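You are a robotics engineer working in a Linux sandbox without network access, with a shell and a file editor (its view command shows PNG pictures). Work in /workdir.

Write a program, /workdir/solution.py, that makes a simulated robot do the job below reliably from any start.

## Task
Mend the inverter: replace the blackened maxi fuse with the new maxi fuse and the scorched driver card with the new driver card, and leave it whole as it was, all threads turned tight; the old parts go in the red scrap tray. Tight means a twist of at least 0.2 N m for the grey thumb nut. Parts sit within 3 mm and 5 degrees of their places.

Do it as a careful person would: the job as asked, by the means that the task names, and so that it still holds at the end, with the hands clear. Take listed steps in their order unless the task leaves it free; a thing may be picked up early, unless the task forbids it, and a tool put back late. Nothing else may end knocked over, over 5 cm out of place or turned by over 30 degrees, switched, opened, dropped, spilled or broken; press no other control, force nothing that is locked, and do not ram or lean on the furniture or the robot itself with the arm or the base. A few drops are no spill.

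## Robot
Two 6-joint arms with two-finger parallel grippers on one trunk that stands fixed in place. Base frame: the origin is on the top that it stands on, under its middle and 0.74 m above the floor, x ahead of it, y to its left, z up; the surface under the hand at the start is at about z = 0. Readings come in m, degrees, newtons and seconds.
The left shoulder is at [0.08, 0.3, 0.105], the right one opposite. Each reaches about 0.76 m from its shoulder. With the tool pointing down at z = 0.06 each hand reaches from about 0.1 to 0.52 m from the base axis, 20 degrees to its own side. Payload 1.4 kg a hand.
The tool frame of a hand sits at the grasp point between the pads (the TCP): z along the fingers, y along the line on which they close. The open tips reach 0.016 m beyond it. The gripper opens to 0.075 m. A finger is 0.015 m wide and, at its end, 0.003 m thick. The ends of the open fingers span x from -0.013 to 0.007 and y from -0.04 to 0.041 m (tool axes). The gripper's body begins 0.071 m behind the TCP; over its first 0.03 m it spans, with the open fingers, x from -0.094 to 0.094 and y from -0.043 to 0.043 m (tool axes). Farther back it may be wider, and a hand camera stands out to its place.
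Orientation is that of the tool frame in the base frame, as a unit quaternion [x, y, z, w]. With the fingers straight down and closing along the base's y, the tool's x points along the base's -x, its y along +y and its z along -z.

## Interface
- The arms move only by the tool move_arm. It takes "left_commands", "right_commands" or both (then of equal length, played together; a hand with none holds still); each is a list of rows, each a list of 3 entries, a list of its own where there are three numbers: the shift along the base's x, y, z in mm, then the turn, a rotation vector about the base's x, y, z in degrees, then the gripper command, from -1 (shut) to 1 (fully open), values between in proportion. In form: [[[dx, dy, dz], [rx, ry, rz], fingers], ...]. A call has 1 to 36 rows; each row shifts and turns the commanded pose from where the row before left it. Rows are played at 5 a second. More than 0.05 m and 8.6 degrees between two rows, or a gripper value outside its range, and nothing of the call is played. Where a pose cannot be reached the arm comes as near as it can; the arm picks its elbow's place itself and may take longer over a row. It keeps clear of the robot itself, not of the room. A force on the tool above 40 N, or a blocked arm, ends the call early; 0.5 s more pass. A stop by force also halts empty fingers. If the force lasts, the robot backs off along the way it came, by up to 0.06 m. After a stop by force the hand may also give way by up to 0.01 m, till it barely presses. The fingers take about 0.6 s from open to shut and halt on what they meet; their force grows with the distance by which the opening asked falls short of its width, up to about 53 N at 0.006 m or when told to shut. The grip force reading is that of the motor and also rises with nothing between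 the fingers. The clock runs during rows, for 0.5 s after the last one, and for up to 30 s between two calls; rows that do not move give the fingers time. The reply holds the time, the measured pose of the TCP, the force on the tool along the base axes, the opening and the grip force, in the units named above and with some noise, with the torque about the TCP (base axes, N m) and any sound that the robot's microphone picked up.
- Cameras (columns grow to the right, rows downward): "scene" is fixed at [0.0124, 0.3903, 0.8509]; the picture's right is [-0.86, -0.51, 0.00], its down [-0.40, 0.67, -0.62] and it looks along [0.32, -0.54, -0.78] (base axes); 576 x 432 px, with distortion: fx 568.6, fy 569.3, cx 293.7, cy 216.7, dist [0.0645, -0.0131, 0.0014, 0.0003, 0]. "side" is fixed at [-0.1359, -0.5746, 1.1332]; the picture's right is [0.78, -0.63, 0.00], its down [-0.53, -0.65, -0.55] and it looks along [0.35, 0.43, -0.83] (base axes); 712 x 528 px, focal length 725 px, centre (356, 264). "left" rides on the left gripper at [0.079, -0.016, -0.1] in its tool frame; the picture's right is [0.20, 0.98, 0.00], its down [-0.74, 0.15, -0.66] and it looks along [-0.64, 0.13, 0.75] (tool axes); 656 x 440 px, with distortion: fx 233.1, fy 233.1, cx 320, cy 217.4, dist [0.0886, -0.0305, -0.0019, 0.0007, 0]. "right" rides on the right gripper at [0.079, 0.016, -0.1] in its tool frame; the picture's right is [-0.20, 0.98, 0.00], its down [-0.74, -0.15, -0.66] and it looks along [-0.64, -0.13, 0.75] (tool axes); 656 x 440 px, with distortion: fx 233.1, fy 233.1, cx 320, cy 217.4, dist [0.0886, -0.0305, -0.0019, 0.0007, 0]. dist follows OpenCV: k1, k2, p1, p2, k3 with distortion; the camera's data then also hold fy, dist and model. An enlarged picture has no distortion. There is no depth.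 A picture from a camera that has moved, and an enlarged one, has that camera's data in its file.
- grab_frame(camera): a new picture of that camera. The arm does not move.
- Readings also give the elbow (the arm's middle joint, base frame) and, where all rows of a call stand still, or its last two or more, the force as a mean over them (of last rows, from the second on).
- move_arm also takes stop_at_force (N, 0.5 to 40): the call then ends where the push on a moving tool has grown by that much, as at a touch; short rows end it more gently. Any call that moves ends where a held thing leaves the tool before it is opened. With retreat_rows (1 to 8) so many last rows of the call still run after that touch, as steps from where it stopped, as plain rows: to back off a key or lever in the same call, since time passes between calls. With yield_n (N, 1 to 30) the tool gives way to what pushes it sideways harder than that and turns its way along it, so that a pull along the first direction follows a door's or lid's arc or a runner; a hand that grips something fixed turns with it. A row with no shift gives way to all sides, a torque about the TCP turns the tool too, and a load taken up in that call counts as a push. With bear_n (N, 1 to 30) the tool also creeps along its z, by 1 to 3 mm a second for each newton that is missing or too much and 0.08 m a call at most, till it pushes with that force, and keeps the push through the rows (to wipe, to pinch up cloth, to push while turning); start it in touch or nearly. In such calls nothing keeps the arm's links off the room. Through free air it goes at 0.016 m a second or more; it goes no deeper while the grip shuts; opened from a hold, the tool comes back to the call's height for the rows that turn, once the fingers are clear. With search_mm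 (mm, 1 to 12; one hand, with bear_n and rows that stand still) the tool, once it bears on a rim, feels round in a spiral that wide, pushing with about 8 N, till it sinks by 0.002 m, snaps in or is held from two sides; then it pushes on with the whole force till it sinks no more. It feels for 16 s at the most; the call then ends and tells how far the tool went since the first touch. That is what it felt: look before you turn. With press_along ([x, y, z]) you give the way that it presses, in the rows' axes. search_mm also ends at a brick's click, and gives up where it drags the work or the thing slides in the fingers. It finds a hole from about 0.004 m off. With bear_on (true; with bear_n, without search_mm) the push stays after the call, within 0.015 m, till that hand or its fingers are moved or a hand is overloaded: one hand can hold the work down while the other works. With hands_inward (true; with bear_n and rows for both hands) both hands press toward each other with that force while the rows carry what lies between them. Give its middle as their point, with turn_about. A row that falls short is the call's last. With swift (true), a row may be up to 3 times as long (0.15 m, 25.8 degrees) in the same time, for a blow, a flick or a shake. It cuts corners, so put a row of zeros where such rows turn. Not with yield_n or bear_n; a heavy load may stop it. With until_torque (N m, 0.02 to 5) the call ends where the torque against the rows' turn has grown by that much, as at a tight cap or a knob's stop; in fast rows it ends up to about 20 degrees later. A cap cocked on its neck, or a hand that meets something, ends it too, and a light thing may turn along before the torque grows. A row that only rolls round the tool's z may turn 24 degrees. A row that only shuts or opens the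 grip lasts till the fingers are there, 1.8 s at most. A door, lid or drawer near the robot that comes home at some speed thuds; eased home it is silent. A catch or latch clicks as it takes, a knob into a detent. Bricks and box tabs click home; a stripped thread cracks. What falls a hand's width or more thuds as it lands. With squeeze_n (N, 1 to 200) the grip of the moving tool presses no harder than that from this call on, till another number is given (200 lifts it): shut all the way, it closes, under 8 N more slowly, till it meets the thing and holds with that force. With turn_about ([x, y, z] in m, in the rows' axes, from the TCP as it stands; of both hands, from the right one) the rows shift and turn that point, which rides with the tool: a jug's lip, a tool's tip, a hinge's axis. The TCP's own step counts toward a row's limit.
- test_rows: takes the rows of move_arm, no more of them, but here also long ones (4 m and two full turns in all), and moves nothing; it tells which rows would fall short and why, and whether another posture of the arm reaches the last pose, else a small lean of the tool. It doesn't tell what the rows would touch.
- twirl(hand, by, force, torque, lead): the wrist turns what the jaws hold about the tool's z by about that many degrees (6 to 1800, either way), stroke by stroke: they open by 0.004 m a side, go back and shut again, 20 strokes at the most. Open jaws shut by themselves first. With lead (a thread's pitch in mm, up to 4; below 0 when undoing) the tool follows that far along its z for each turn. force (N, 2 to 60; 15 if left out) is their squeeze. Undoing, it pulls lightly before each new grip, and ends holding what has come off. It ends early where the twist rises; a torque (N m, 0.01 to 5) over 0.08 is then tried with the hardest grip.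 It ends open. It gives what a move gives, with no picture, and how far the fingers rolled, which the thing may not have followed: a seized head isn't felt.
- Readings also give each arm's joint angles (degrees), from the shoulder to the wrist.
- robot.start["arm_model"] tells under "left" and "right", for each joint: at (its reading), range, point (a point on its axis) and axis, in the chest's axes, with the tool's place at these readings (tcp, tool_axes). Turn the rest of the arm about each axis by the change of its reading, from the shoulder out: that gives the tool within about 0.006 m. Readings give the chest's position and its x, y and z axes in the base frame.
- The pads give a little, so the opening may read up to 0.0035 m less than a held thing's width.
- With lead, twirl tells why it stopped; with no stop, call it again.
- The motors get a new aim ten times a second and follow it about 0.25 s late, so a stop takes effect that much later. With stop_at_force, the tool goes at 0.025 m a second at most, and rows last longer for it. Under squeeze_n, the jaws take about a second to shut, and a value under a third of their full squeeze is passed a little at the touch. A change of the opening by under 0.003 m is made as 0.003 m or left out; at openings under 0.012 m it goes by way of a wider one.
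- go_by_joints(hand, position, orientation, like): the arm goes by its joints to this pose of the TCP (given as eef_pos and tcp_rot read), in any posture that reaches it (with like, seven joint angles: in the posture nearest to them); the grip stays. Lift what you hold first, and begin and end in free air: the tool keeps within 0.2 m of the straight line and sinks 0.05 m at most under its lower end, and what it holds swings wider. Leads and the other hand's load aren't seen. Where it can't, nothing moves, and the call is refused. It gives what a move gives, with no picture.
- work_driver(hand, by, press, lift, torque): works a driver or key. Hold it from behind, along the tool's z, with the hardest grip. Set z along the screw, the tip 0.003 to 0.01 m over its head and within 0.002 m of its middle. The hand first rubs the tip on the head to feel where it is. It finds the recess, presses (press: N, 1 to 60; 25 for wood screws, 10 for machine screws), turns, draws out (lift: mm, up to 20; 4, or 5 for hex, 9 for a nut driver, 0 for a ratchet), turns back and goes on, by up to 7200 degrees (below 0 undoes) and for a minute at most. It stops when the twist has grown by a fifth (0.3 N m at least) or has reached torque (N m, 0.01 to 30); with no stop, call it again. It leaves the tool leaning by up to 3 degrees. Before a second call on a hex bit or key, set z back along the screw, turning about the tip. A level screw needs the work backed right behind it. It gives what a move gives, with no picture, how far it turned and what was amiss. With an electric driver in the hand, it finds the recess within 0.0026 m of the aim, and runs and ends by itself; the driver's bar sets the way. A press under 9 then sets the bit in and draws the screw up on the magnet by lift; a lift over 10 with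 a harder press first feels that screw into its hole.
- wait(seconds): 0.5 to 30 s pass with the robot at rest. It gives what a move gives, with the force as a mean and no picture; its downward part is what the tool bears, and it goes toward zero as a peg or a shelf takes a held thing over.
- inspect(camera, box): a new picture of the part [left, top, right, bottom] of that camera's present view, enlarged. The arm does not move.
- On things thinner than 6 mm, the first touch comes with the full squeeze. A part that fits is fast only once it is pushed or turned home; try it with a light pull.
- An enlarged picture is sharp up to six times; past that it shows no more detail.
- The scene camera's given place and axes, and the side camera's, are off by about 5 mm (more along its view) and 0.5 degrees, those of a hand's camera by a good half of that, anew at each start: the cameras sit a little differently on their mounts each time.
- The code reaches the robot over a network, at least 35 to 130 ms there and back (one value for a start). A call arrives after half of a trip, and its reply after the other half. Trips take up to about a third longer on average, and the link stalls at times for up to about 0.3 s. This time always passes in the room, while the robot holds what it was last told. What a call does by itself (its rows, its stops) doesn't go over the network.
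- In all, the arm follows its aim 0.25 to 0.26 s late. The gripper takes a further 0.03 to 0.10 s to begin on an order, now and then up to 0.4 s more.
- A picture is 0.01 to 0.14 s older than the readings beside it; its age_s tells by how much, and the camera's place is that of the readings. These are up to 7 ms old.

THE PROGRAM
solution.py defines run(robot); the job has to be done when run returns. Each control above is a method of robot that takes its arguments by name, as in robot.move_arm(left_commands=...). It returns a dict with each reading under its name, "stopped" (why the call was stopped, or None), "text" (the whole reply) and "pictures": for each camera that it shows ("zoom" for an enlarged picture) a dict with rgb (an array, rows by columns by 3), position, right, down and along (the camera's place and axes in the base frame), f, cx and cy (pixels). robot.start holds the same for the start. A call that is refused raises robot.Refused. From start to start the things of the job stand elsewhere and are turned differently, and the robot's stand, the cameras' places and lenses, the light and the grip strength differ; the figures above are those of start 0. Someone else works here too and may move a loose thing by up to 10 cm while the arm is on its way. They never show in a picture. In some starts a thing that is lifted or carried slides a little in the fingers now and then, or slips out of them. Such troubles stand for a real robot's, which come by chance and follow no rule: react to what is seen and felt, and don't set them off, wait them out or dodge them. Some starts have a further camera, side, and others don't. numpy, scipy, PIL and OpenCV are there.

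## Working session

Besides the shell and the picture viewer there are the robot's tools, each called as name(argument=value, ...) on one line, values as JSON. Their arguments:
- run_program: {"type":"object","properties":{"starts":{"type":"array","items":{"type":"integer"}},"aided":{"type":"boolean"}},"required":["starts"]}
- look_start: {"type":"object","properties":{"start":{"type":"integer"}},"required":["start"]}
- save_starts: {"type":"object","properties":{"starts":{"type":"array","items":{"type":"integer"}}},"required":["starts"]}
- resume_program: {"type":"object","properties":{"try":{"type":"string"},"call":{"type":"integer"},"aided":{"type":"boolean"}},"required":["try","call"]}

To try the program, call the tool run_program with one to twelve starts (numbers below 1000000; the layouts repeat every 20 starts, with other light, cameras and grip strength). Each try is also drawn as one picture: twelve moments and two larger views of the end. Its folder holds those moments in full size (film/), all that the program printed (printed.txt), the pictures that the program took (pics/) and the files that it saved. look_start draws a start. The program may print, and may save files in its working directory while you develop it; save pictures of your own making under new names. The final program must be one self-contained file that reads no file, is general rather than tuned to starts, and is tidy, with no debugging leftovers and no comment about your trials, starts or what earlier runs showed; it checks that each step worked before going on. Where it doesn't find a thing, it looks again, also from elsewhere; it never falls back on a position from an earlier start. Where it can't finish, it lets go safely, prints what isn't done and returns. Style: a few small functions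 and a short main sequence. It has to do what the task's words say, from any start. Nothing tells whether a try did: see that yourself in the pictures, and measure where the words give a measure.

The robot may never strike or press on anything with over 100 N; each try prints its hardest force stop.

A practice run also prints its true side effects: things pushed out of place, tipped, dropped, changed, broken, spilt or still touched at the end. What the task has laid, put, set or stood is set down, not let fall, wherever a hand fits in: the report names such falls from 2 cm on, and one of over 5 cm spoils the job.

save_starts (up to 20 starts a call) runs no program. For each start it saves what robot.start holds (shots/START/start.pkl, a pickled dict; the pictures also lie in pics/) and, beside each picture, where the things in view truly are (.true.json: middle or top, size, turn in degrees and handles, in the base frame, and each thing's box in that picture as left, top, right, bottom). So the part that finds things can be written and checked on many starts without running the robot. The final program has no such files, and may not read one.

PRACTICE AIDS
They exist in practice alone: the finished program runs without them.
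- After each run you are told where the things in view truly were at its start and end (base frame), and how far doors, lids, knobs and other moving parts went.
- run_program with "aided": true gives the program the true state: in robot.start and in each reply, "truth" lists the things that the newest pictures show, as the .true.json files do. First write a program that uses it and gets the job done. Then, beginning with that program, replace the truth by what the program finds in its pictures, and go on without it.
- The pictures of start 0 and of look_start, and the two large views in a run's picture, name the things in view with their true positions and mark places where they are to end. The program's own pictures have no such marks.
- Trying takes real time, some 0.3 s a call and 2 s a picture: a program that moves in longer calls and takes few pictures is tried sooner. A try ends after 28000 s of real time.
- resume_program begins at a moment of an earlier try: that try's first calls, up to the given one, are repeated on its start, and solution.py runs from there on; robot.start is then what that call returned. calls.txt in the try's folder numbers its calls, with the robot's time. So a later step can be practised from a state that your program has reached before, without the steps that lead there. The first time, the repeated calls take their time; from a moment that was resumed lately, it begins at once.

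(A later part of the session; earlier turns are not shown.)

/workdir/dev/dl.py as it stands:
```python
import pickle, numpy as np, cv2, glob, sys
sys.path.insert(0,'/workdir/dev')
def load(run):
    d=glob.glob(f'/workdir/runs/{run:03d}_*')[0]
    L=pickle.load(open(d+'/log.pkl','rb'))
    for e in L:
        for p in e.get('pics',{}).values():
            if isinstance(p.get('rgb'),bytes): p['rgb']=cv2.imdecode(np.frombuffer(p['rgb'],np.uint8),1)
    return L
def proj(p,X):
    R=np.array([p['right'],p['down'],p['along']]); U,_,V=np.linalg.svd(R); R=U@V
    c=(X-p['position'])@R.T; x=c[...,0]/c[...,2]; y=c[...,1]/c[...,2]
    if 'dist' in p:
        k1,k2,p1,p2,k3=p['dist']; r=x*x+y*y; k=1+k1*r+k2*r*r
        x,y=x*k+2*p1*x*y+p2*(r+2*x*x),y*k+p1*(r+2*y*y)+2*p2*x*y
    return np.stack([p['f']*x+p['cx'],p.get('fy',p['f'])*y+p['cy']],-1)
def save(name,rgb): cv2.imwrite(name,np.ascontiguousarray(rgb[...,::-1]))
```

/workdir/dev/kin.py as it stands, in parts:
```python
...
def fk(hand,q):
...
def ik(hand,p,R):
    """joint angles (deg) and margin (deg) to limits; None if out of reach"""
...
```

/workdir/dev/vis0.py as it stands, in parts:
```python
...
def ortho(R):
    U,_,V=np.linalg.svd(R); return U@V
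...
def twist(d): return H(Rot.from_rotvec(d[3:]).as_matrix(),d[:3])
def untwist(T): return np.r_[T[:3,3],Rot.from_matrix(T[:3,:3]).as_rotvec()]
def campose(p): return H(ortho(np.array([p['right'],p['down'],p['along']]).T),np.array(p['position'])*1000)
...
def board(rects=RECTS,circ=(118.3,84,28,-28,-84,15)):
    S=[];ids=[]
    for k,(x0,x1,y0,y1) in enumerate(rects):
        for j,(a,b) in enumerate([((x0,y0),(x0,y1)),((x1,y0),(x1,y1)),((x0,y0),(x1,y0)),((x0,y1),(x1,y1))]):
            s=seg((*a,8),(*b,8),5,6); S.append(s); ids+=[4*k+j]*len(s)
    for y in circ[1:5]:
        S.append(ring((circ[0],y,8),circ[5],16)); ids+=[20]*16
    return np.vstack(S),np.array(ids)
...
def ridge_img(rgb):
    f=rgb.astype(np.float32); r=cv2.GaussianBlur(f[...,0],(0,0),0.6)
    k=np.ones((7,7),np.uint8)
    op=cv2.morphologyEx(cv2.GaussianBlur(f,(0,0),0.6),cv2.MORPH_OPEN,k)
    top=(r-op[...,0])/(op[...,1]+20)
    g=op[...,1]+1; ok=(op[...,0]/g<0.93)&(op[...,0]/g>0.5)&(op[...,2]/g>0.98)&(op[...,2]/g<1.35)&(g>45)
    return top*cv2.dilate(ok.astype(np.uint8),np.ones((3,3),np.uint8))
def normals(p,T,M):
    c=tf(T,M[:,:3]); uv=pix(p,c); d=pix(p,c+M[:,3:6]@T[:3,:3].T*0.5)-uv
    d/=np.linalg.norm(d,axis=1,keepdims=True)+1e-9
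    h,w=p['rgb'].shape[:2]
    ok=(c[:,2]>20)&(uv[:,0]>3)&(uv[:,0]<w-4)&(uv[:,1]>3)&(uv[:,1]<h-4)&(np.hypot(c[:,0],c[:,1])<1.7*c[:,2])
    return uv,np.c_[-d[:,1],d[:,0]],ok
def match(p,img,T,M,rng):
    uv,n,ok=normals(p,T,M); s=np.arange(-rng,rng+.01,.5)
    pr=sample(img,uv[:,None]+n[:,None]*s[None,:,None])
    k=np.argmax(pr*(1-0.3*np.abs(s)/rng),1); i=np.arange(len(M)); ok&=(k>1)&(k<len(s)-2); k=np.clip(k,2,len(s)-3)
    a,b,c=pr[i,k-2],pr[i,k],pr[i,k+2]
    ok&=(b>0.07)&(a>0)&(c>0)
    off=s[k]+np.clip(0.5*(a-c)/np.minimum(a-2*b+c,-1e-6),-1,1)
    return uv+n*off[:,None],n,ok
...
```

```bash
cd /workdir; cat > /tmp/b.py <<'E'
import sys; sys.path.insert(0,'/workdir/dev')
from dl import *; from vis0 import *; from kin import *
from scipy.optimize import least_squares
res=pickle.load(open('/tmp/res4.pkl','rb'))
M,ids=board()
# --- per-line offsets (alternating), including scene zooms
L=load(4); B=H(p=(325,100,0))
sc=[e['pics']['zoom'] for e in L if e['tag']=='scene']
# scene: one common pose; measure ridge centres in zooms
obs=[]
C=inv(B)@campose(sc[0])
def ridge_zoom(rgb):
    f=cv2.GaussianBlur(rgb.astype(np.float32),(0,0),1.2); op=cv2.morphologyEx(f,cv2.MORPH_OPEN,np.ones((13,13),np.uint8))
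    return (f[...,0]-op[...,0])/(op[...,1]+20)
imgs=[ridge_zoom(p['rgb']) for p in sc]
def model(x):
    Mx=M.copy(); nn=np.c_[-M[:,4],M[:,3],0*M[:,0]]
    o=np.r_[x[:20],0][ids]; ax=np.where((ids%4<2)[:,None],[1,0,0],[0,1,0]); Mx[:,:3]+=ax*o[:,None]
    Mx[ids==20,0]+=x[20]; return Mx
x=np.zeros(21)
for rng in (16,8,4,3):
    ob=[(p,)+match(p,im,inv(C),model(x),rng) for p,im in zip(sc,imgs)]
    def f(v):
        T=inv(C@twist(v[:6]*[1,1,1,.001,.001,.001])); Mx=model(v[6:])
        return np.concatenate([((pix(p,tf(T,Mx[ok,:3]))-tg[ok])*n[ok]).sum(1) for p,tg,n,ok in ob]+[v[6:]*3,v[6:10]*10])
    s=least_squares(f,np.r_[np.zeros(6),x],loss='soft_l1',f_scale=.3); x=s.x[6:]; C=C@twist(s.x[:6]*[1,1,1,.001,.001,.001])
    print(np.median(abs(s.fun)))
print((np.array(RECTS)+x[:20].reshape(5,4)).round(2).tolist(),118.3+x[20]); print(C[:3,3]-(inv(B)@campose(sc[0]))[:3,3])
M2=model(x)
out=[]
for e,h,C,inf in res:
    p=e['pics'][h]; C,inf=fit(p,C,M2,ranges=(3,2,2)); r=inf['r']; print('%.2f'%np.sqrt(np.mean(r[abs(r)<.7]**2)),end=' ')
    out.append((e,h,C,inf))
pickle.dump(out,open('/tmp/res4b.pkl','wb'))
E
python3 /tmp/b.py
cat > /tmp/c.py <<'E'
import sys; sys.path.insert(0,'/workdir/dev')
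from dl import *; from vis0 import *; from kin import *
from scipy.optimize import least_squares
res=pickle.load(open('/tmp/res4b.pkl','rb')); B=H(p=(325,100,0))
def axes(h,q):
    p0,R0,_=fk(h,q); J=[]
    for i in range(6):
        d=np.zeros(6); d[i]=1e-4; p,R,_=fk(h,q+d)
        J.append(np.r_[(p-p0),Rot.from_matrix(R@R0.T).as_rotvec()]/np.radians(1e-4))
    return np.array(J).T
for hand in ('left','right'):
    D=[]
    for e,h,C,inf in res:
        if h!=hand: continue
        s=e['state']; p=np.array(s[h+'_eef_pos']); R=Rot.from_quat(s[h+'_tcp_rot']).as_matrix()
        qr=np.array(s[h+'_joint angles'])[[0,1,3,4,5,6]]
        Cr=campose(e['pics'][h]); X=inv(H(R,p*1000))@Cr
        D.append((qr,Cr,B@C,inf['cov'],X,ik(h,*e['cmd'][h])[0]))
    X=D[0][4].copy(); X[:3,3]=np.mean([d[4][:3,3] for d in D],0); X[:3,:3]=ortho(np.mean([d[4][:3,:3] for d in D],0)); print(X)
    def camof(q,m): 
        p,R,_=fk(hand,q); return H(R,p*1000)@X@twist(m)
    print('fk vs read',np.std([untwist(inv(camof(d[0],np.zeros(6)))@d[1]) for d in D],0))
    # solve per-picture joint deltas, with a mount offset that minimises their spread
    def dq(d,m):
        q=ik(hand,*(lambda T:(T[:3,3]/1000,T[:3,:3]))(d[2]@inv(X@twist(m))))[0]
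        Tr=d[1]@inv(X); return q-ik(hand,Tr[:3,3]/1000,Tr[:3,:3])[0]
    def f(m):
        a=np.array([dq(d,m*[1,1,1,.01,.01,.01]) for d in D]); return np.r_[(a-a.mean(0)).ravel(),m*[.05,.05,.05,.5,.5,.5]]
    s=least_squares(f,np.zeros(6),loss='soft_l1',f_scale=.1); m=s.x*[1,1,1,.01,.01,.01]; print('mount',s.x)
    for d in D: print(d[0].round(0),dq(d,m).round(2),(d[5]-d[0]).round(1))
E
python3 /tmp/c.py
```

```text
0.05503560005008704
0.07331174792515707
0.03647169980922843
0.0392029164351487
[[-110.0, 210.11, -380.5, 380.49], [-79.8, 56.2, 142.12, 348.51], [86.2, 190.2, 167.18, 323.55], [-21.52, 79.31, -287.47, -143.4], [-78.83, -44.6, -273.68, -137.37]] 104.13942496731227
[-13.2584   0.1856  -1.8868]
0.25 0.23 0.27 0.26 0.25 0.18 0.20 0.24 0.35 0.19 0.24 0.24 0.27 0.19 0.22 0.20 0.29 0.18 0.20 0.20 0.26 0.26 0.20 0.30 0.27 0.23 0.26 0.22 0.24 0.16 0.22 0.22 0.25 0.21 0.26 0.33 0.27 0.33 0.28 0.19 0.21 0.29 0.24 0.27 [[   0.2033   -0.7385   -0.6429   79.1591]
 [   0.9791    0.1531    0.1337  -16.6197]
 [  -0.0003   -0.6567    0.7542 -101.495 ]
 [   0.        0.        0.        1.    ]]
fk vs read [0.6902 0.4663 0.3018 0.0014 0.0022 0.0026]
mount [-0.1564  0.4414 -2.6599 -0.4541  0.1876  0.1555]
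[-11. -14. 110.  62.  88. -13.] [ 1.51  0.3  -0.35  1.39  3.1   1.55] [-1.9 -0.7  0.8 -1.7 -2.  -2.6]
[  3. -14. 108.  75.  84. -18.] [ 0.86  1.01 -1.29  1.62  3.13  1.06] [-1.6  0.5 -1.7  0.9 -1.9 -2.9]
[43.  1. 90. 82. 88. 86.] [ 0.65  0.87 -1.52  1.97  3.09  0.42] [-0.  -0.2 -0.4  0.4  1.1  0.9]
[-4. 13. 81. 81. 82. 83.] [ 1.35  1.47 -2.4   2.39  2.71  1.21] [-0.2  1.1 -2.2  0.8  0.   0.4]
[44. 12. 82. 68. 89. 79.] [ 1.04  0.78 -0.88  1.63  3.51  0.87] [-0.1 -0.4  0.  -1.1  1.6 -1.1]
[37. 17. 70. 81. 89. 48.] [ 0.94  1.44 -2.1   2.17  3.24  0.72] [-1.2 -0.   0.2 -0.3  0.2 -2.3]
[-21. -30. 115.  78.  78.  41.] [ 2.06  0.12 -0.01  0.8   2.85  2.06] [-1.4 -0.1  0.2  0.3 -0.8 -2.1]
[65. 13. 76. 71. 99.  1.] [-0.08  2.33 -3.93  4.18  2.85  0.35] [-0.5 -0.7  0.5 -0.4  0.1 -2.4]
[ 68.  23.  65.  75. 100. -34.] [-0.53  3.66 -6.56  5.73  2.6  -0.37] [-0.8 -0.7  1.  -0.7 -0.6 -2.8]
[ 19. -24. 108.  72.  83.  -7.] [ 1.2   0.35 -0.16  0.84  3.49  0.8 ] [-2.7 -1.1  1.2  0.1 -2.5 -2. ]
[  5.  12.  79.  84.  96. -46.] [ 1.01  1.   -1.79  1.8   2.67  1.01] [-1.3  1.1 -1.9  0.6 -0.2 -2.3]
[ 34. -24. 113.  75.  95.  -7.] [ 0.37  0.7  -1.25  1.98  2.74  0.05] [-1.6 -1.4  1.  -1.3 -0.2 -0.6]
[ 22.  14.  75.  83.  94. -51.] [ 1.25  0.68 -1.31  1.48  3.53  1.08] [-1.7  0.9 -1.8  1.2 -1.6 -2.9]
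[  3.   2.  88.  82.  91. -22.] [ 1.34  0.88 -1.26  1.6   3.13  1.11] [-2.  -0.9  0.4 -1.1 -1.8 -0.8]
[55. 12. 83. 79. 87. 12.] [ 0.68  1.31 -1.35  1.86  3.85  0.5 ] [-0.9 -0.4 -0.1 -0.9 -1.  -0.2]
[-4.  2. 91. 70. 88. 76.] [ 1.56  1.15 -1.76  2.27  2.74  1.2 ] [-0.2  1.3 -2.  -1.   1.6  1. ]
[ 30.   3.  96.  68.  86. -66.] [-0.81  2.42 -3.57  3.34  2.58 -0.58] [-0.8 -0.4 -0.5  1.5 -0.4 -3. ]
[ 16. -17. 112.  67.  95. -58.] [ 1.13  0.92 -0.85  1.13  3.07  0.8 ] [-1.9  0.  -0.2 -0.8 -0.5 -1.1]
[19. 15. 81. 66. 80. 38.] [ 0.67  0.74 -1.27  1.84  3.21  0.5 ] [-0.2  1.1 -1.8 -1.  -0.8  0.4]
[ 30. -21. 117.  64.  81.  81.] [ 1.09  1.19 -1.62  1.93  3.04  1.  ] [ 0.2 -0.2  0.6  0.1  1.5  0.7]
[ 0. -4. 99. 78. 85. 78.] [ 1.33  0.98 -1.77  2.04  2.29  1.23] [-0.3  1.2 -2.5  0.9  1.4 -0.5]
[-14. -13. 101.  84.  94. -15.] [ 1.12  1.14 -1.67  2.18  2.32  1.03] [-0.7 -0.  -0.2 -0.4 -0.  -2.1]
[[ -0.2015  -0.7387  -0.6433  78.4934]
 [  0.9795  -0.1518  -0.1325  15.9672]
 [  0.0002  -0.6568   0.7541 -99.7381]
 [  0.       0.       0.       1.    ]]
fk vs read [0.6403 0.3945 0.41   0.0015 0.0021 0.0027]
mount [-0.2043  3.1784 -3.5495  0.2485  0.4336  0.2748]
[34. 18. 79. 75. 78. 22.] [ 0.75  0.83 -0.01 -0.26  1.93 -0.33] [ -2.3 -14.   16.6  -4.7   0.   10.2]
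[33. 19. 74. 67. 98. 30.] [ 1.12  1.81 -1.61  1.09  1.69 -0.2 ] [ -2.4 -14.7  18.5  -6.8   2.2   9.5]
[ 22.  34.  43.  87.  87. -27.] [ 0.87  0.46  0.16 -0.13  1.51 -0.25] [ -5.6 -14.2  20.8  -6.4  -3.2   1.3]
[55. 41. 42. 86. 93. -3.] [ 0.74  0.23  1.75 -1.2   1.76 -0.61] [ -0.3 -17.8  27.8 -10.4   0.1   8.4]
[ 35.  -4.  96.  78.  87. -22.] [ 0.77  1.12 -0.82  0.81  1.03 -0.28] [ -7.2 -12.2   9.3   3.   -3.    0.4]
[ 68.  44.  31.  86.  90. -29.] [ 0.61  2.92 -3.07  1.56  1.79 -0.46] [  1.8 -18.9  30.6 -11.7   0.    8.7]
[ 54. -18. 111.  78. 104. -70.] [-0.06  0.91 -0.13  0.3   0.7  -1.28] [ -0.6 -11.4   4.7   7.   -1.    6.7]
[44.  2. 97. 65. 92. 58.] [ 1.07  1.27  0.08 -0.42  2.11 -0.59] [ -1.2 -15.5  13.2   0.3   0.5   8.3]
[ 48. -21. 117.  71.  97. -76.] [-0.04  0.82  0.19  0.07  0.96 -0.94] [ -2.6 -12.2   4.5   8.   -1.7   4. ]
[35. 38. 43. 87. 80. 23.] [ 1.3   1.09 -0.61  0.02  2.2  -0.15] [ -1.7  -9.1  17.  -16.   -1.8  63.5]
[ 49. -18. 116.  75. 101.  -5.] [ 0.94  0.75  0.42 -0.03  1.43  0.19] [-12.7  -0.3  -2.9  -4.8  -7.3  47. ]
[ -7. -17. 109.  82.  86.  12.] [ 1.    0.42  0.27 -0.17  0.95 -0.53] [ 0.1 -8.6  3.9 -3.5 -3.  64. ]
[ 51.  17.  81.  81. 100.  26.] [ 0.43  0.6   0.67 -0.69  1.42 -0.65] [-4.2 -5.2  2.3 -6.1 -0.5 55.2]
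[ 35. -18. 111.  74.  92.  27.] [ 0.56  0.18  1.11 -0.94  1.21 -1.4 ] [-3.6 -6.7  5.6 -8.  -2.3 59.2]
[  3.  -6. 108.  60.  92. -30.] [ 0.4   0.66  0.58 -0.57  0.63 -0.74] [ -6.1   3.7  -6.5  -2.4 -10.3  55.3]
[ 36. -21. 115.  72.  91.  15.] [ 0.09  0.31 -0.31  0.74  0.51 -1.22] [-6.4 -5.4  3.8 -5.7 -4.5 56.7]
[  48.  -22.  128.   45.   92. -117.] [ 0.56  0.87  1.05 -1.09  1.53 -1.2 ] [ -2.   26.5 -32.   13.8  -6.4  38.3]
[ 55.  35.  50.  86. 100.  28.] [ 0.79  0.85  0.79 -0.73  2.04 -0.82] [-3.8  0.2 -0.5 -9.5 -2.1 37.1]
[ 63.  -9. 105.  75. 104. -39.] [ 0.47  0.42  1.59 -1.07  1.47 -0.63] [-12.6  13.3 -18.5   0.9 -11.3  26.9]
[ 28. -21. 117.  62. 101. -50.] [-0.05  0.49  0.71 -0.55  0.54 -1.26] [ -6.9  14.1 -15.5  -0.6 -13.2  34. ]
[ 69. -17. 112.  76. 105. -85.] [ 0.14  0.55  1.02 -0.42  1.41 -0.95] [-10.3  24.8 -30.3   9.   -9.4  30.1]
[ 22. -15. 112.  66. 110. -56.] [-1.24  2.15 -2.03  1.31 -0.47 -2.69] [ -4.8  15.1 -21.4   3.5 -11.   37.3]
```

```bash
cd /workdir; sed -i 's/for rng in (16,8,4,3):/for rng in (6,4,3,3):/; s/C=inv(B)@campose(sc\[0\])$/C=inv(B)@campose(sc[0]); C[:3,3]+=[2.5,2.2,0]/' /tmp/b.py; python3 /tmp/b.py; cat > /tmp/c.py <<'E'
import sys; sys.path.insert(0,'/workdir/dev')
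from dl import *; from vis0 import *; from kin import *
from scipy.optimize import least_squares
res=pickle.load(open('/tmp/res4b.pkl','rb')); B=H(p=(325,100,0))
def grav(h,q):
    p,R,pts=fk(h,q); ms=[((pts[1]+pts[2])/2,1.0),(pts[2],.3),((pts[2]+pts[3])/2,.7),(pts[3],.4),(pts[4],.4),(p-R@[.044,0,.1],.6)]
    a=np.radians(q[0])*(1 if h=='right' else -1); u=np.array([np.cos(a),np.sin(a),0])
    return np.array([sum(m*9.8*((x-pts[j])@u) for x,m in ms[k:]) for j,k in ((1,0),(2,2),(3,4))])
for hand in ('left','right'):
    D=[]; prev=None
    for e,h,C,inf in res:
        if h!=hand: continue
        s=e['state']; p=np.array(s[h+'_eef_pos']); R=Rot.from_quat(s[h+'_tcp_rot']).as_matrix()
        Cr=campose(e['pics'][h]); X=inv(H(R,p*1000))@Cr
        D.append([None,Cr,B@C,np.linalg.cholesky(np.linalg.inv(inf['cov']*.3)).T,X,np.array(s[h+'_joint angles'])[[0,1,3,4,5,6]]])
    X=D[0][4].copy(); X[:3,3]=np.mean([d[4][:3,3] for d in D],0); X[:3,:3]=ortho(np.mean([d[4][:3,:3] for d in D],0))
    for d in D:
        T=d[1]@inv(X); d[0]=ik(hand,T[:3,3]/1000,T[:3,:3])[0]; d.append(grav(hand,d[0])); d.append(np.sign(d[0]-prev) if prev is not None else 0*d[0]); prev=d[0]
    print('ik vs joints',np.mean([d[0]-d[5] for d in D],0).round(2),np.std([d[0]-d[5] for d in D],0).round(2))
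    sc=np.array([1,1,1,.01745,.01745,.01745])
    def pred(d,v):
        q=d[0]+v[:6]+np.r_[0,v[18:21]*d[6],0,0]+v[21:27]*d[7]+v[27:33]*np.radians(d[0]-[0,0,90,70,90,0]); p,R,_=fk(hand,q)
        b=H(p=(60,300 if hand=='left' else -300,0))
        return b@twist(v[6:12]*sc)@inv(b)@H(R,p*1000)@X@twist(v[12:18]*sc)
    for name,sig in (('off+mount',[3]*6+[1e-4]*6+[3]*3+[.3]*3+[1e-4]*15),('+base',[3]*6+[5]*3+[1]*3+[3]*3+[.3]*3+[1e-4]*15),('+sag',[3]*6+[1e-4]*6+[3]*3+[.3]*3+[1]*3+[1e-4]*12),('+sag+back',[3]*6+[1e-4]*6+[3]*3+[.3]*3+[1]*9+[1e-4]*6),('all',[3]*6+[5]*3+[1]*3+[3]*3+[.3]*3+[1]*15)):
        f=lambda v:np.r_[np.concatenate([d[3]@untwist(inv(d[2])@pred(d,v)) for d in D]),v/sig]
        s=least_squares(f,np.zeros(33),loss='soft_l1',f_scale=2,x_scale=np.array(sig))
        tip=[(d[2]@inv(X))[:3,3]-(pred(d,s.x)@inv(X))[:3,3] for d in D]
        print(hand,name,'cost %.0f'%s.cost,'tcp sd',np.std(tip,0).round(2),'off',s.x[:6].round(2),'base',s.x[6:12].round(1),'mount',s.x[12:18].round(2),'sag',s.x[18:21].round(2),'back',s.x[21:27].round(2),'gain',s.x[27:].round(2))
E
python3 /tmp/c.py
```

```text
0.048994765017877695
0.04224777870981948
0.04595767412927902
0.06759814004344916
[[-110.0, 209.99, -380.52, 380.5], [-79.8, 56.2, 142.14, 348.51], [86.2, 190.2, 167.21, 323.57], [-19.25, 85.64, -287.46, -143.43], [-78.5, -44.6, -273.59, -137.36]] 111.52103523073444
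[-6.3999  0.3244 -1.971 ]
0.24 0.24 0.26 0.26 0.24 0.19 0.22 0.28 0.33 0.19 0.24 0.18 0.29 0.19 0.23 0.20 0.21 0.18 0.22 0.19 0.26 0.26 0.23 0.32 0.25 0.22 0.23 0.22 0.27 0.16 0.26 0.23 0.21 0.18 0.29 0.31 0.22 0.32 0.27 0.20 0.22 0.29 0.19 0.30 ik vs joints [ 0.06 -0.09  0.08  0.    0.03  0.06] [0.12 0.13 0.18 0.11 0.1  0.21]
left off+mount cost 5820 tcp sd [2.97 2.57 2.24] off [0.37 0.84 0.1  0.2  2.44 0.27] base [ 0. -0.  0.  0. -0. -0.] mount [-2.52  3.78 -8.59 -0.32  0.54  0.58] sag [-0.  0.  0.] back [-0. -0.  0. -0. -0. -0.] gain [-0. -0.  0. -0.  0. -0.]
left +base cost 1952 tcp sd [1.66 1.21 2.17] off [ 0.29  0.73  1.83 -0.36  2.52  0.26] base [ 8.2 -4.  -2.1 -0.  -1.1 -0. ] mount [  0.61   6.96 -12.05  -0.08   0.26   0.2 ] sag [ 0. -0. -0.] back [-0. -0.  0. -0. -0. -0.] gain [-0.  0. -0.  0. -0.  0.]
left +sag cost 5587 tcp sd [2.37 2.46 2.07] off [ 0.16  1.17 -4.83  1.88  2.28  0.09] base [ 0. -0.  0.  0. -0. -0.] mount [-2.23 -1.11 -3.5  -0.29  0.55  0.58] sag [-0.06  0.7   0.4 ] back [-0.  0. -0. -0.  0. -0.] gain [-0.  0. -0.  0.  0. -0.]
left +sag+back cost 4501 tcp sd [2.66 1.75 2.29] off [ 0.3   1.57 -2.49  1.5   2.31  0.28] base [ 0. -0. -0. -0. -0. -0.] mount [-2.64 -0.34 -5.93 -0.43  0.61  0.66] sag [-0.08  0.24 -0.02] back [-0.32  0.05  0.02 -0.04  0.07 -0.1 ] gain [-0. -0.  0.  0. -0. -0.]
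left all cost 1230 tcp sd [1.53 0.95 2.22] off [ 0.44  2.84 -2.    0.25  2.5   0.42] base [ 8.1 -3.2  2.4 -0.1 -1.2 -0. ] mount [ 0.53  1.83 -6.14 -0.05  0.29  0.22] sag [-0.51  0.75 -0.03] back [-0.1   0.08  0.1  -0.    0.01 -0.12] gain [-0.05  3.99  0.02  0.18 -1.7  -0.03]
ik vs joints [-0.05  0.06 -0.14  0.05 -0.01 -0.03] [0.09 0.07 0.14 0.14 0.07 0.23]
right off+mount cost 4374 tcp sd [1.36 2.12 2.37] off [-0.13  1.39 -0.67  0.55  0.84 -1.26] base [ 0.  0.  0. -0. -0. -0.] mount [ 1.18  1.11 -3.82 -0.2   0.22  0.13] sag [-0.  0.  0.] back [-0. -0.  0. -0.  0. -0.] gain [-0. -0.  0. -0.  0. -0.]
right +base cost 3113 tcp sd [1.38 1.68 1.92] off [ 0.16  1.28 -0.14  0.71  0.78 -0.9 ] base [ 4.5  1.8 -0.2  0.  -0.8  0. ] mount [ 1.68 -1.03 -2.43 -0.35  0.19  0.1 ] sag [0. 0. 0.] back [-0. -0.  0. -0.  0. -0.] gain [-0.  0.  0. -0. -0. -0.]
right +sag cost 4204 tcp sd [1.24 2.14 2.25] off [-0.2   1.68 -3.95  1.36  0.65 -1.26] base [ 0.  0.  0. -0. -0. -0.] mount [ 1.83 -0.6  -1.5  -0.13  0.13  0.04] sag [-0.02  0.52 -0.01] back [-0. -0.  0. -0.  0. -0.] gain [-0.  0.  0. -0. -0. -0.]
right +sag+back cost 3211 tcp sd [1.33 1.95 2.52] off [-0.05  1.93 -2.87  1.12  0.79 -1.19] base [ 0.  0.  0. -0. -0. -0.] mount [ 1.29 -0.88 -3.75 -0.54  0.2   0.11] sag [-0.01  0.34 -0.51] back [-0.09 -0.05  0.06  0.03  0.05 -0.19] gain [-0.  0.  0. -0. -0.  0.]
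right all cost 1735 tcp sd [1.4  1.04 1.7 ] off [ 0.11  1.56 -4.71  0.54  0.83 -0.95] base [ 2.9  1.2  8.3 -0.  -1.1  0. ] mount [ 1.14 -6.64  5.97 -0.09  0.29  0.19] sag [-0.1   0.98  1.34] back [-0.12  0.   -0.01 -0.03 -0.04 -0.2 ] gain [ 0.08  1.48  0.53  1.11 -1.76  0.06]
```

```bash
cd /workdir; sed -i 's/\[2.5,2.2,0\]/[8.3,2.2,0]/' /tmp/b.py; python3 /tmp/b.py; echo; python3 /tmp/c.py | cut -c1-250; cat > /tmp/d.py <<'E'
import sys; sys.path.insert(0,'/workdir/dev')
from dl import *; from vis0 import *; from kin import *
from scipy.optimize import least_squares
res=pickle.load(open('/tmp/res4b.pkl','rb'))
M,ids=board()
ims=[]
for k in (3,7,9,16):
    e,h,C,inf=res[k]; p=e['pics'][h]
    im=cv2.resize(p['rgb'][:260],None,fx=1.5,fy=1.5); ok=inf['ok']
    for t,n,r in zip(inf['tg'],inf['n'],inf['r']):
        a=(t+.5)*1.5; b=a+n*r*30
        cv2.line(im,tuple(a.astype(int)),tuple(b.astype(int)),(255,0,0),1)
    ims.append(im)
save('/tmp/m.png',np.vstack([np.hstack(ims[:2]),np.hstack(ims[2:])]))
E
python3 /tmp/d.py
```

```text
0.03508084971376538
0.030691857605695743
0.03063763291024453
0.030656418991467108
[[-110.05, 210.67, -380.5, 380.46], [-79.89, 56.32, 142.13, 348.49], [86.35, 190.54, 167.18, 323.52], [-19.77, 84.37, -287.45, -143.34], [-78.88, -44.8, -273.6, -137.33]] 118.55076606699164
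[ 1.4135  0.4846 -1.8816]
0.24 0.22 0.28 0.25 0.25 0.19 0.19 0.25 0.32 0.19 0.25 0.25 0.24 0.20 0.23 0.21 0.30 0.19 0.24 0.21 0.25 0.25 0.24 0.31 0.23 0.27 0.26 0.22 0.25 0.16 0.25 0.22 0.24 0.23 0.26 0.31 0.27 0.31 0.24 0.18 0.22 0.29 0.22 0.28 
ik vs joints [ 0.06 -0.09  0.08  0.    0.03  0.06] [0.12 0.13 0.18 0.11 0.1  0.21]
left off+mount cost 6044 tcp sd [1.99 2.44 1.88] off [0.24 0.82 0.16 0.13 2.34 0.12] base [ 0. -0.  0.  0. -0. -0.] mount [-2.22  4.19 -9.2  -0.31  0.53  0.55] sag [-0.  0.  0.] back [-0. -0.  0. -0. -0. -0.] gain [-0. -0.  0. -0.  0. -0.]
left +base cost 1979 tcp sd [0.94 1.07 1.83] off [0.22 0.73 1.3  0.15 2.45 0.17] base [ 8.5 -4.  -4.3  0.  -1.1 -0. ] mount [  0.77   6.12 -12.05  -0.19   0.25   0.18] sag [ 0. -0. -0.] back [-0. -0.  0.  0. -0. -0.] gain [-0.  0. -0.  0. -0. -0.]
left +sag cost 5805 tcp sd [1.52 2.32 1.7 ] off [ 0.14  1.22 -4.89  1.89  2.29  0.04] base [ 0. -0.  0.  0. -0. -0.] mount [-1.84 -0.99 -3.94 -0.31  0.5   0.51] sag [-0.06  0.71  0.35] back [-0.  0. -0. -0.  0. -0.] gain [-0.  0. -0.  0.  0. -0.]
left +sag+back cost 4618 tcp sd [2.02 1.81 1.98] off [ 0.25  1.63 -3.13  1.54  2.29  0.25] base [ 0. -0. -0. -0. -0. -0.] mount [-2.56 -0.54 -6.21 -0.45  0.62  0.67] sag [-0.09  0.38 -0.17] back [-0.33  0.1   0.05 -0.03  0.05 -0.09] gain [-0. -0.  0.
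left all cost 1263 tcp sd [0.85 0.89 1.78] off [ 0.42  5.26 -3.34  0.3   2.5   0.37] base [ 8.  -3.3 -0.3 -0.1 -1.2 -0. ] mount [ 0.34  2.88 -7.59 -0.1   0.31  0.25] sag [-1.02  1.01  0.  ] back [-0.09  0.01  0.04 -0.01 -0.   -0.11] gain [-0.06  7.73
ik vs joints [-0.05  0.06 -0.14  0.05 -0.01 -0.03] [0.09 0.07 0.14 0.14 0.07 0.23]
right off+mount cost 4724 tcp sd [0.89 1.81 2.22] off [-0.1   1.23 -0.18  0.09  0.86 -1.23] base [ 0.  0.  0. -0. -0. -0.] mount [ 1.47  1.87 -4.62 -0.16  0.18  0.1 ] sag [-0.  0.  0.] back [-0. -0.  0. -0.  0. -0.] gain [-0. -0.  0. -0.  0. -0.]
right +base cost 3192 tcp sd [0.9  1.52 1.67] off [ 0.09  1.11 -0.02  0.67  0.71 -0.94] base [ 4.6  2.1 -2.4 -0.  -1.   0. ] mount [ 1.76 -0.17 -3.03 -0.3   0.17  0.08] sag [0. 0. 0.] back [-0.  0.  0. -0. -0. -0.] gain [-0.  0. -0. -0. -0. -0.]
right +sag cost 4623 tcp sd [0.74 1.73 2.07] off [-0.12  1.39 -3.35  0.99  0.73 -1.18] base [ 0.  0.  0. -0. -0. -0.] mount [ 1.9  -0.29 -1.93 -0.17  0.13  0.04] sag [-0.01  0.5  -0.09] back [-0. -0.  0.  0.  0. -0.] gain [-0.  0.  0. -0. -0. -0.]
right +sag+back cost 3566 tcp sd [0.79 1.59 2.3 ] off [-0.01  1.56 -2.28  0.89  0.81 -1.14] base [ 0.  0.  0. -0. -0. -0.] mount [ 1.39 -0.6  -3.25 -0.52  0.2   0.11] sag [-0.01  0.3  -0.54] back [-0.08 -0.02  0.05  0.03  0.07 -0.19] gain [-0.  0.  0
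right all cost 1705 tcp sd [0.85 0.96 1.45] off [ 0.12  1.44 -4.8   0.6   0.82 -0.91] base [ 3.3  1.3  5.5 -0.1 -1.2  0. ] mount [ 1.07 -5.59  4.83 -0.12  0.28  0.18] sag [-0.12  1.02  1.11] back [-0.13  0.03  0.01 -0.03 -0.06 -0.18] gain [ 0.08  1.6
```

View /tmp/m.png

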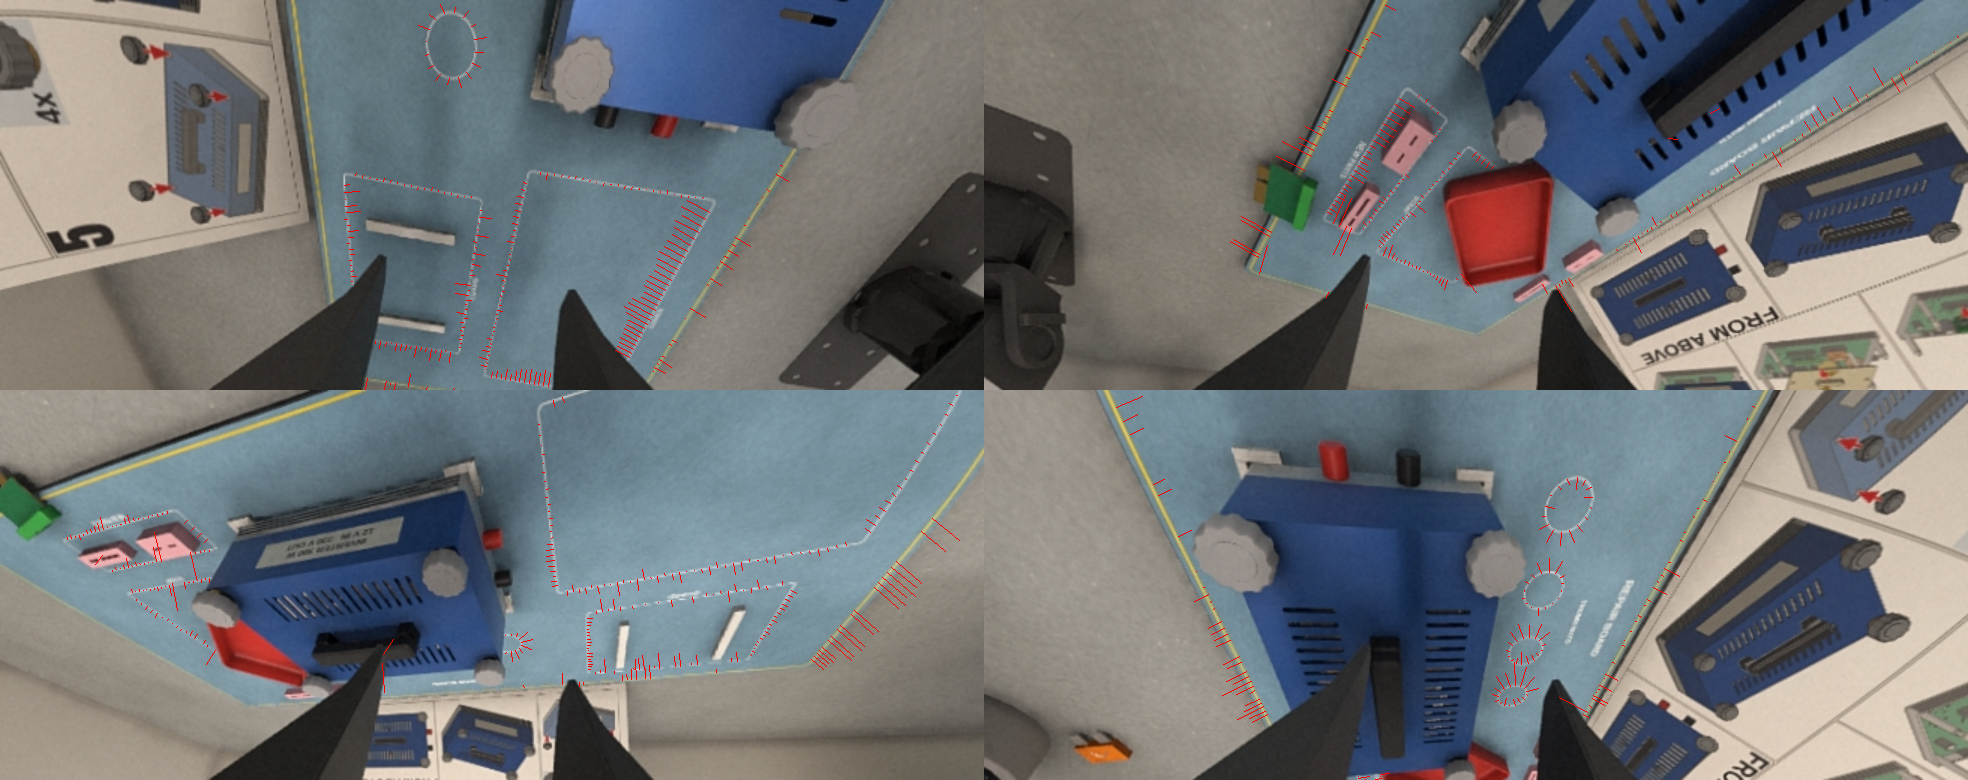

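```bash
cd /workdir; cat > /tmp/d.py <<'E'
import sys; sys.path.insert(0,'/workdir/dev')
from dl import *; from vis0 import *; from kin import *
from scipy.optimize import least_squares
from scipy.sparse import lil_matrix
res=pickle.load(open('/tmp/res4b.pkl','rb'))
M,ids=board()
obs=[]
for e,h,C,inf in res:
    p=e['pics'][h]; img=ridge_img(p['rgb'])
    T=inv(C); uv,n,ok=normals(p,T,M); side=np.c_[-M[:,4],M[:,3],0*M[:,0]]
    w=abs(((pix(p,tf(T,M[:,:3]+side))-uv)*n).sum(1))  # px per mm across
    keep=np.where(ids<4,w>0.75,w>0.35)
    tg,n,ok=match(p,img,T,M,2); ok&=keep
    obs.append((p,C,ok,tg,n))
ax=np.where((ids%4<2)[:,None],[1,0,0],[0,1,0])
def unpack(v):
    x=v[:22]; Mx=M.copy(); Mx[:,:3]+=ax*np.r_[x[:20],0][ids][:,None]; Mx[ids==20,0]+=x[20]; 
    Mx[ids==20,:2]+=np.c_[M[ids==20,4],-M[ids==20,3]]*x[21]
    return Mx
def cam(p,k): 
    q=dict(p); q['f']=p['f']+k[0]; q['fy']=p['fy']+k[1]; q['cx']=p['cx']+k[2]; q['cy']=p['cy']+k[3]; q['dist']=p['dist']+np.r_[k[4:8]*.01,0]; return q
sc=np.array([1,1,1,.005,.005,.005])
for free in (1e-3,1):
    def f(v):
        Mx=unpack(v); out=[]
        for i,(p,C,ok,tg,n) in enumerate(obs):
            out.append(((pix(cam(p,v[22:30]),tf(inv(C@twist(v[30+6*i:36+6*i]*sc)),Mx[ok,:3]))-tg[ok])*n[ok]).sum(1))
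        return np.concatenate(out+[v[:22]*1,v[:4]*10,v[22:30]*.02/free,v[30:]*.01])
    n0=sum(o[2].sum() for o in obs); N=30+6*len(obs); S=lil_matrix((n0+26+8+N-30,N)); S[:,:30]=1; r=0
    for i,o in enumerate(obs): S[r:r+o[2].sum(),30+6*i:36+6*i]=1; r+=o[2].sum()
    S[np.arange(n0+34,n0+34+N-30),np.arange(30,N)]=1
    v=np.zeros(N)
    for it in range(6):
        r0=f(v); from scipy.optimize._numdiff import approx_derivative
        J=approx_derivative(f,v,method='2-point',abs_step=1e-4,sparsity=S).toarray(); w=np.ones(len(r0)); w[:n0]=1/(1+(r0[:n0]/.3)**2)**2
        v=v-np.linalg.solve(J.T@(J*w[:,None]),J.T@(w*r0))
    r0=f(v); print('med',np.median(abs(r0[:n0])),'lines',(np.array(RECTS)+v[:20].reshape(5,4)).round(2).tolist(),v[20:22],'intr',v[22:30])
    if free<1:
        out=[]
        for i,((e,h,C,inf),o) in enumerate(zip(res,obs)):
            Jc=J[:n0,30+6*i:36+6*i]/sc; out.append((e,h,C@twist(v[30+6*i:36+6*i]*sc),dict(cov=np.linalg.inv(Jc.T@(Jc*w[:n0,None])+np.eye(6)*1e-4)*.25)))
        pickle.dump(out,open('/tmp/res4c.pkl','wb'))
E
python3 /tmp/d.py; sed -i 's/res4b/res4c/' /tmp/c.py; python3 /tmp/c.py | cut -c1-260
```

```text
med 0.0775532311237501 lines [[-109.94, 209.98, -380.48, 380.49], [-80.7, 55.95, 142.31, 349.55], [86.08, 190.6, 167.38, 324.07], [-20.41, 84.26, -288.25, -143.63], [-79.75, -45.52, -274.28, -137.54]] [-0.0164 -0.2238] intr [ 0.0094 -0.0066 -0.0058 -0.0048 -0.0099 -0.0181  0.009   0.0313]
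med 0.07687979893910202 lines [[-109.94, 209.98, -380.49, 380.49], [-80.72, 55.91, 142.34, 349.61], [86.04, 190.58, 167.39, 324.08], [-20.39, 84.35, -288.17, -143.58], [-79.75, -45.51, -274.17, -137.51]] [-0.0206 -0.2253] intr [ 0.1419 -0.32   -0.1311 -0.1243 -0.1579  0.0205 -0.051   0.0288]
ik vs joints [ 0.06 -0.09  0.08  0.    0.03  0.06] [0.12 0.13 0.18 0.11 0.1  0.21]
left off+mount cost 5158 tcp sd [2.12 2.43 1.63] off [ 0.03  0.92  0.08  0.19  2.17 -0.  ] base [ 0. -0.  0.  0. -0. -0.] mount [-2.81  3.36 -9.15 -0.33  0.63  0.7 ] sag [-0.  0.  0.] back [-0. -0.  0. -0. -0. -0.] gain [-0. -0.  0. -0.  0. -0.]
left +base cost 1505 tcp sd [0.74 0.98 0.93] off [0.26 0.65 0.82 0.62 2.49 0.27] base [ 8.2 -3.5 -5.3  0.1 -1.  -0. ] mount [  0.01   5.18 -11.73  -0.29   0.33   0.27] sag [-0. -0. -0.] back [-0. -0.  0.  0. -0. -0.] gain [-0.  0.  0.  0. -0. -0.]
left +sag cost 4817 tcp sd [1.75 2.83 1.62] off [-0.16  2.19 -6.69  2.13  1.97 -0.2 ] base [ 0. -0.  0.  0. -0.  0.] mount [-2.12 -2.73 -5.22 -0.72  0.61  0.65] sag [-0.1   0.99  0.11] back [-0.  0. -0. -0.  0. -0.] gain [-0. -0. -0.  0. -0. -0.]
left +sag+back cost 3599 tcp sd [2.3  2.27 1.88] off [-0.03  2.46 -4.61  2.    1.96  0.06] base [ 0. -0. -0.  0. -0.  0.] mount [-3.06 -2.62 -6.23 -0.78  0.76  0.89] sag [-0.12  0.53 -0.05] back [-0.32  0.03  0.   -0.05  0.04 -0.04] gain [-0. -0.  0.  0. -0. -
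left all cost 648 tcp sd [0.51 0.74 0.93] off [ 0.36  1.24 -1.31  1.11  2.46  0.34] base [ 7.6 -2.9 -2.9  0.  -1.1 -0. ] mount [ 0.29  2.64 -8.39 -0.2   0.34  0.27] sag [-0.1   0.38 -0.58] back [-0.12  0.01  0.06  0.02 -0.   -0.12] gain [-0.02  0.99  0.12 -0.4
ik vs joints [-0.05  0.06 -0.14  0.05 -0.01 -0.03] [0.09 0.07 0.14 0.14 0.07 0.23]
right off+mount cost 3461 tcp sd [0.96 1.49 1.41] off [-0.11  1.06 -0.02  0.1   0.76 -1.24] base [ 0.  0.  0. -0. -0. -0.] mount [ 2.24  2.09 -4.34 -0.15  0.08 -0.01] sag [0. 0. 0.] back [-0. -0.  0. -0.  0. -0.] gain [-0.  0.  0. -0.  0. -0.]
right +base cost 2468 tcp sd [1.06 1.14 0.57] off [ 0.2   0.9  -0.27  0.98  0.84 -0.86] base [ 4.   1.5 -4.7 -0.1 -1.   0. ] mount [ 1.65 -0.44 -2.69 -0.39  0.2   0.11] sag [0. 0. 0.] back [-0.  0.  0. -0.  0. -0.] gain [-0.  0.  0. -0. -0. -0.]
right +sag cost 3311 tcp sd [0.84 1.34 1.31] off [-0.14  0.8  -2.83  0.98  0.61 -1.27] base [ 0.  0.  0. -0. -0. -0.] mount [ 2.34 -0.33 -0.69 -0.03  0.08 -0.01] sag [0.02 0.44 0.24] back [-0. -0.  0.  0.  0. -0.] gain [-0.  0.  0. -0. -0. -0.]
right +sag+back cost 2519 tcp sd [0.83 1.07 1.66] off [ 0.02  1.06 -3.4   0.94  0.75 -1.16] base [ 0.  0.  0. -0. -0.  0.] mount [ 1.37 -0.55 -2.63 -0.41  0.18  0.09] sag [ 0.03  0.6  -0.67] back [-0.1  -0.06  0.06  0.04 -0.   -0.13] gain [-0.  0.  0. -0. -0. 
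right all cost 1158 tcp sd [0.7  0.65 0.54] off [ 0.07  1.9  -5.15  0.75  0.75 -0.95] base [ 2.9  0.7  2.4  0.  -1.2  0. ] mount [ 1.64 -4.6   3.7  -0.1   0.21  0.12] sag [-0.21  1.04  1.13] back [-0.14 -0.06 -0.05 -0.02 -0.07 -0.18] gain [ 0.11  2.23  0.56  0
```

```bash
cd /workdir; cat > /tmp/a.py <<'E'
import sys; sys.path.insert(0,'/workdir/dev')
from dl import *; from kin import *
def jac(h,q):
    p0,R0,_=fk(h,q); J=[]
    for i in range(6):
        d=np.zeros(6); d[i]=1e-4; p,R,_=fk(h,q+d)
        J.append(np.r_[(p-p0),Rot.from_matrix(R@R0.T).as_rotvec()]/np.radians(1e-4))
    return np.array(J).T
rows=[]
for run in (3,4):
  for e in load(run):
    if e['call']!='move_arm' or 'left_commands' not in e['kw']: continue
    if 'out of reach' in e['text']: print(run,e['n'],'reach'); break
    h='left'; q=ik(h,np.array(e[h+'_eef_pos']),Rot.from_quat(e[h+'_tcp_rot']).as_matrix())[0]; c=ik(h,*e['cmd'][h])[0]
    tau=jac(h,q).T@np.r_[e[h+'_wrist_force'],e[h+'_ft_torque']]
    rows.append(np.r_[run,q,c-q,tau])
A=np.array(rows)
for j in range(6):
    k=np.polyfit(A[:,7+j],A[:,13+j],1); print(j,'Nm/deg',k,'res',np.std(A[:,13+j]-np.polyval(k,A[:,7+j])).round(3),'lead range',np.percentile(A[A[:,0]==3,7+j],[3,97]).round(2),np.percentile(A[A[:,0]==4,7+j],[10,90]).round(2))
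import matplotlib; matplotlib.use('Agg'); import matplotlib.pyplot as pl
E
python3 /tmp/a.py 2>&1 | tail -12; cat > /tmp/b.py <<'E'
import sys; sys.path.insert(0,'/workdir/dev')
from dl import *; from vis0 import *
for h in ('left','right'):
  for i in range(0,20,3):
    s=pickle.load(open(f'/workdir/shots/{i}/start.pkl','rb')); p=s['pictures'][h]
    X=inv(H(Rot.from_quat(s[h+'_tcp_rot']).as_matrix(),np.array(s[h+'_eef_pos'])*1000))@campose(p)
    g=p['rgb'].astype(float).mean(2); tips=[]
    for x0,x1 in ((235,275),(365,400)):
        m=g[150:230,x0:x1]<55; ys,xs=np.nonzero(m); k=ys.argmin() if len(ys) else None
        tips.append((int(xs[k]+x0),int(ys[k]+150)) if k is not None else None)
    print(h,i,X[:3,3].round(1),X[:3,2].round(3),p['f'],p['cx'],p['cy'],p['rgb'].shape,tips)
E
python3 /tmp/b.py
```

```text
0 Nm/deg [-0.0541  0.0484] res 0.284 lead range [-0.64  0.38] [-1.94 -0.03]
1 Nm/deg [0.3585 0.1948] res 0.411 lead range [-1.23  0.83] [-0.78  1.16]
2 Nm/deg [-1.0417  0.0564] res 0.941 lead range [-0.98  1.14] [-1.96  0.86]
3 Nm/deg [0.1338 0.111 ] res 0.817 lead range [-1.26  0.53] [-1.19  0.89]
4 Nm/deg [-0.0215 -0.0685] res 0.192 lead range [-0.31  0.5 ] [-1.82  1.4 ]
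5 Nm/deg [-0.0502 -0.0146] res 0.118 lead range [-0.79  0.75] [-2.8  0.8]
Traceback (most recent call last):
  File "/tmp/a.py", line 20, in <module>
    import matplotlib; matplotlib.use('Agg'); import matplotlib.pyplot as pl
    ^^^^^^^^^^^^^^^^^
ModuleNotFoundError: No module named 'matplotlib'
left 0 [  78.3  -15.5 -101. ] [-0.643  0.133  0.754] 233.1 320.0 217.4 (440, 656, 3) [(249, 174), (376, 197)]
left 3 [  78.3  -15.6 -101.1] [-0.643  0.133  0.754] 233.1 320.0 217.4 (440, 656, 3) [(252, 175), (398, 156)]
left 6 [  79.3  -15.4 -101.4] [-0.644  0.132  0.754] 233.1 320.0 217.4 (440, 656, 3) [(256, 175), (398, 192)]
left 9 [  79.8  -16.6 -101.4] [-0.643  0.134  0.754] 233.1 320.0 217.4 (440, 656, 3) [(252, 170), (394, 180)]
left 12 [  78.3  -17.1 -100.8] [-0.643  0.133  0.754] 233.1 320.0 217.4 (440, 656, 3) [(248, 174), (385, 198)]
left 15 [  79.9  -16.1 -101.5] [-0.644  0.133  0.754] 233.1 320.0 217.4 (440, 656, 3) [(254, 179), (389, 202)]
left 18 [  79.3  -18.  -101.4] [-0.643  0.135  0.754] 233.1 320.0 217.4 (440, 656, 3) [(255, 172), (386, 196)]
right 0 [ 79.5  16.  -99.7] [-0.643 -0.132  0.755] 233.1 320.0 217.4 (440, 656, 3) [(250, 199), (388, 175)]
right 3 [  79.1   15.8 -100. ] [-0.643 -0.131  0.754] 233.1 320.0 217.4 (440, 656, 3) [(253, 194), (388, 171)]
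right 6 [ 78.3  15.3 -99.9] [-0.643 -0.134  0.754] 233.1 320.0 217.4 (440, 656, 3) [(248, 194), (384, 170)]
right 9 [  78.    16.7 -100. ] [-0.644 -0.133  0.753] 233.1 320.0 217.4 (440, 656, 3) [(248, 198), (383, 174)]
right 12 [ 78.8  16.9 -99.7] [-0.642 -0.134  0.754] 233.1 320.0 217.4 (440, 656, 3) [(254, 192), (388, 168)]
right 15 [ 77.6  16.3 -99.8] [-0.643 -0.134  0.754] 233.1 320.0 217.4 (440, 656, 3) [(254, 193), (387, 170)]
right 18 [ 78.3  17.2 -99.6] [-0.642 -0.133  0.755] 233.1 320.0 217.4 (440, 656, 3) [(251, 197), (386, 174)]
```

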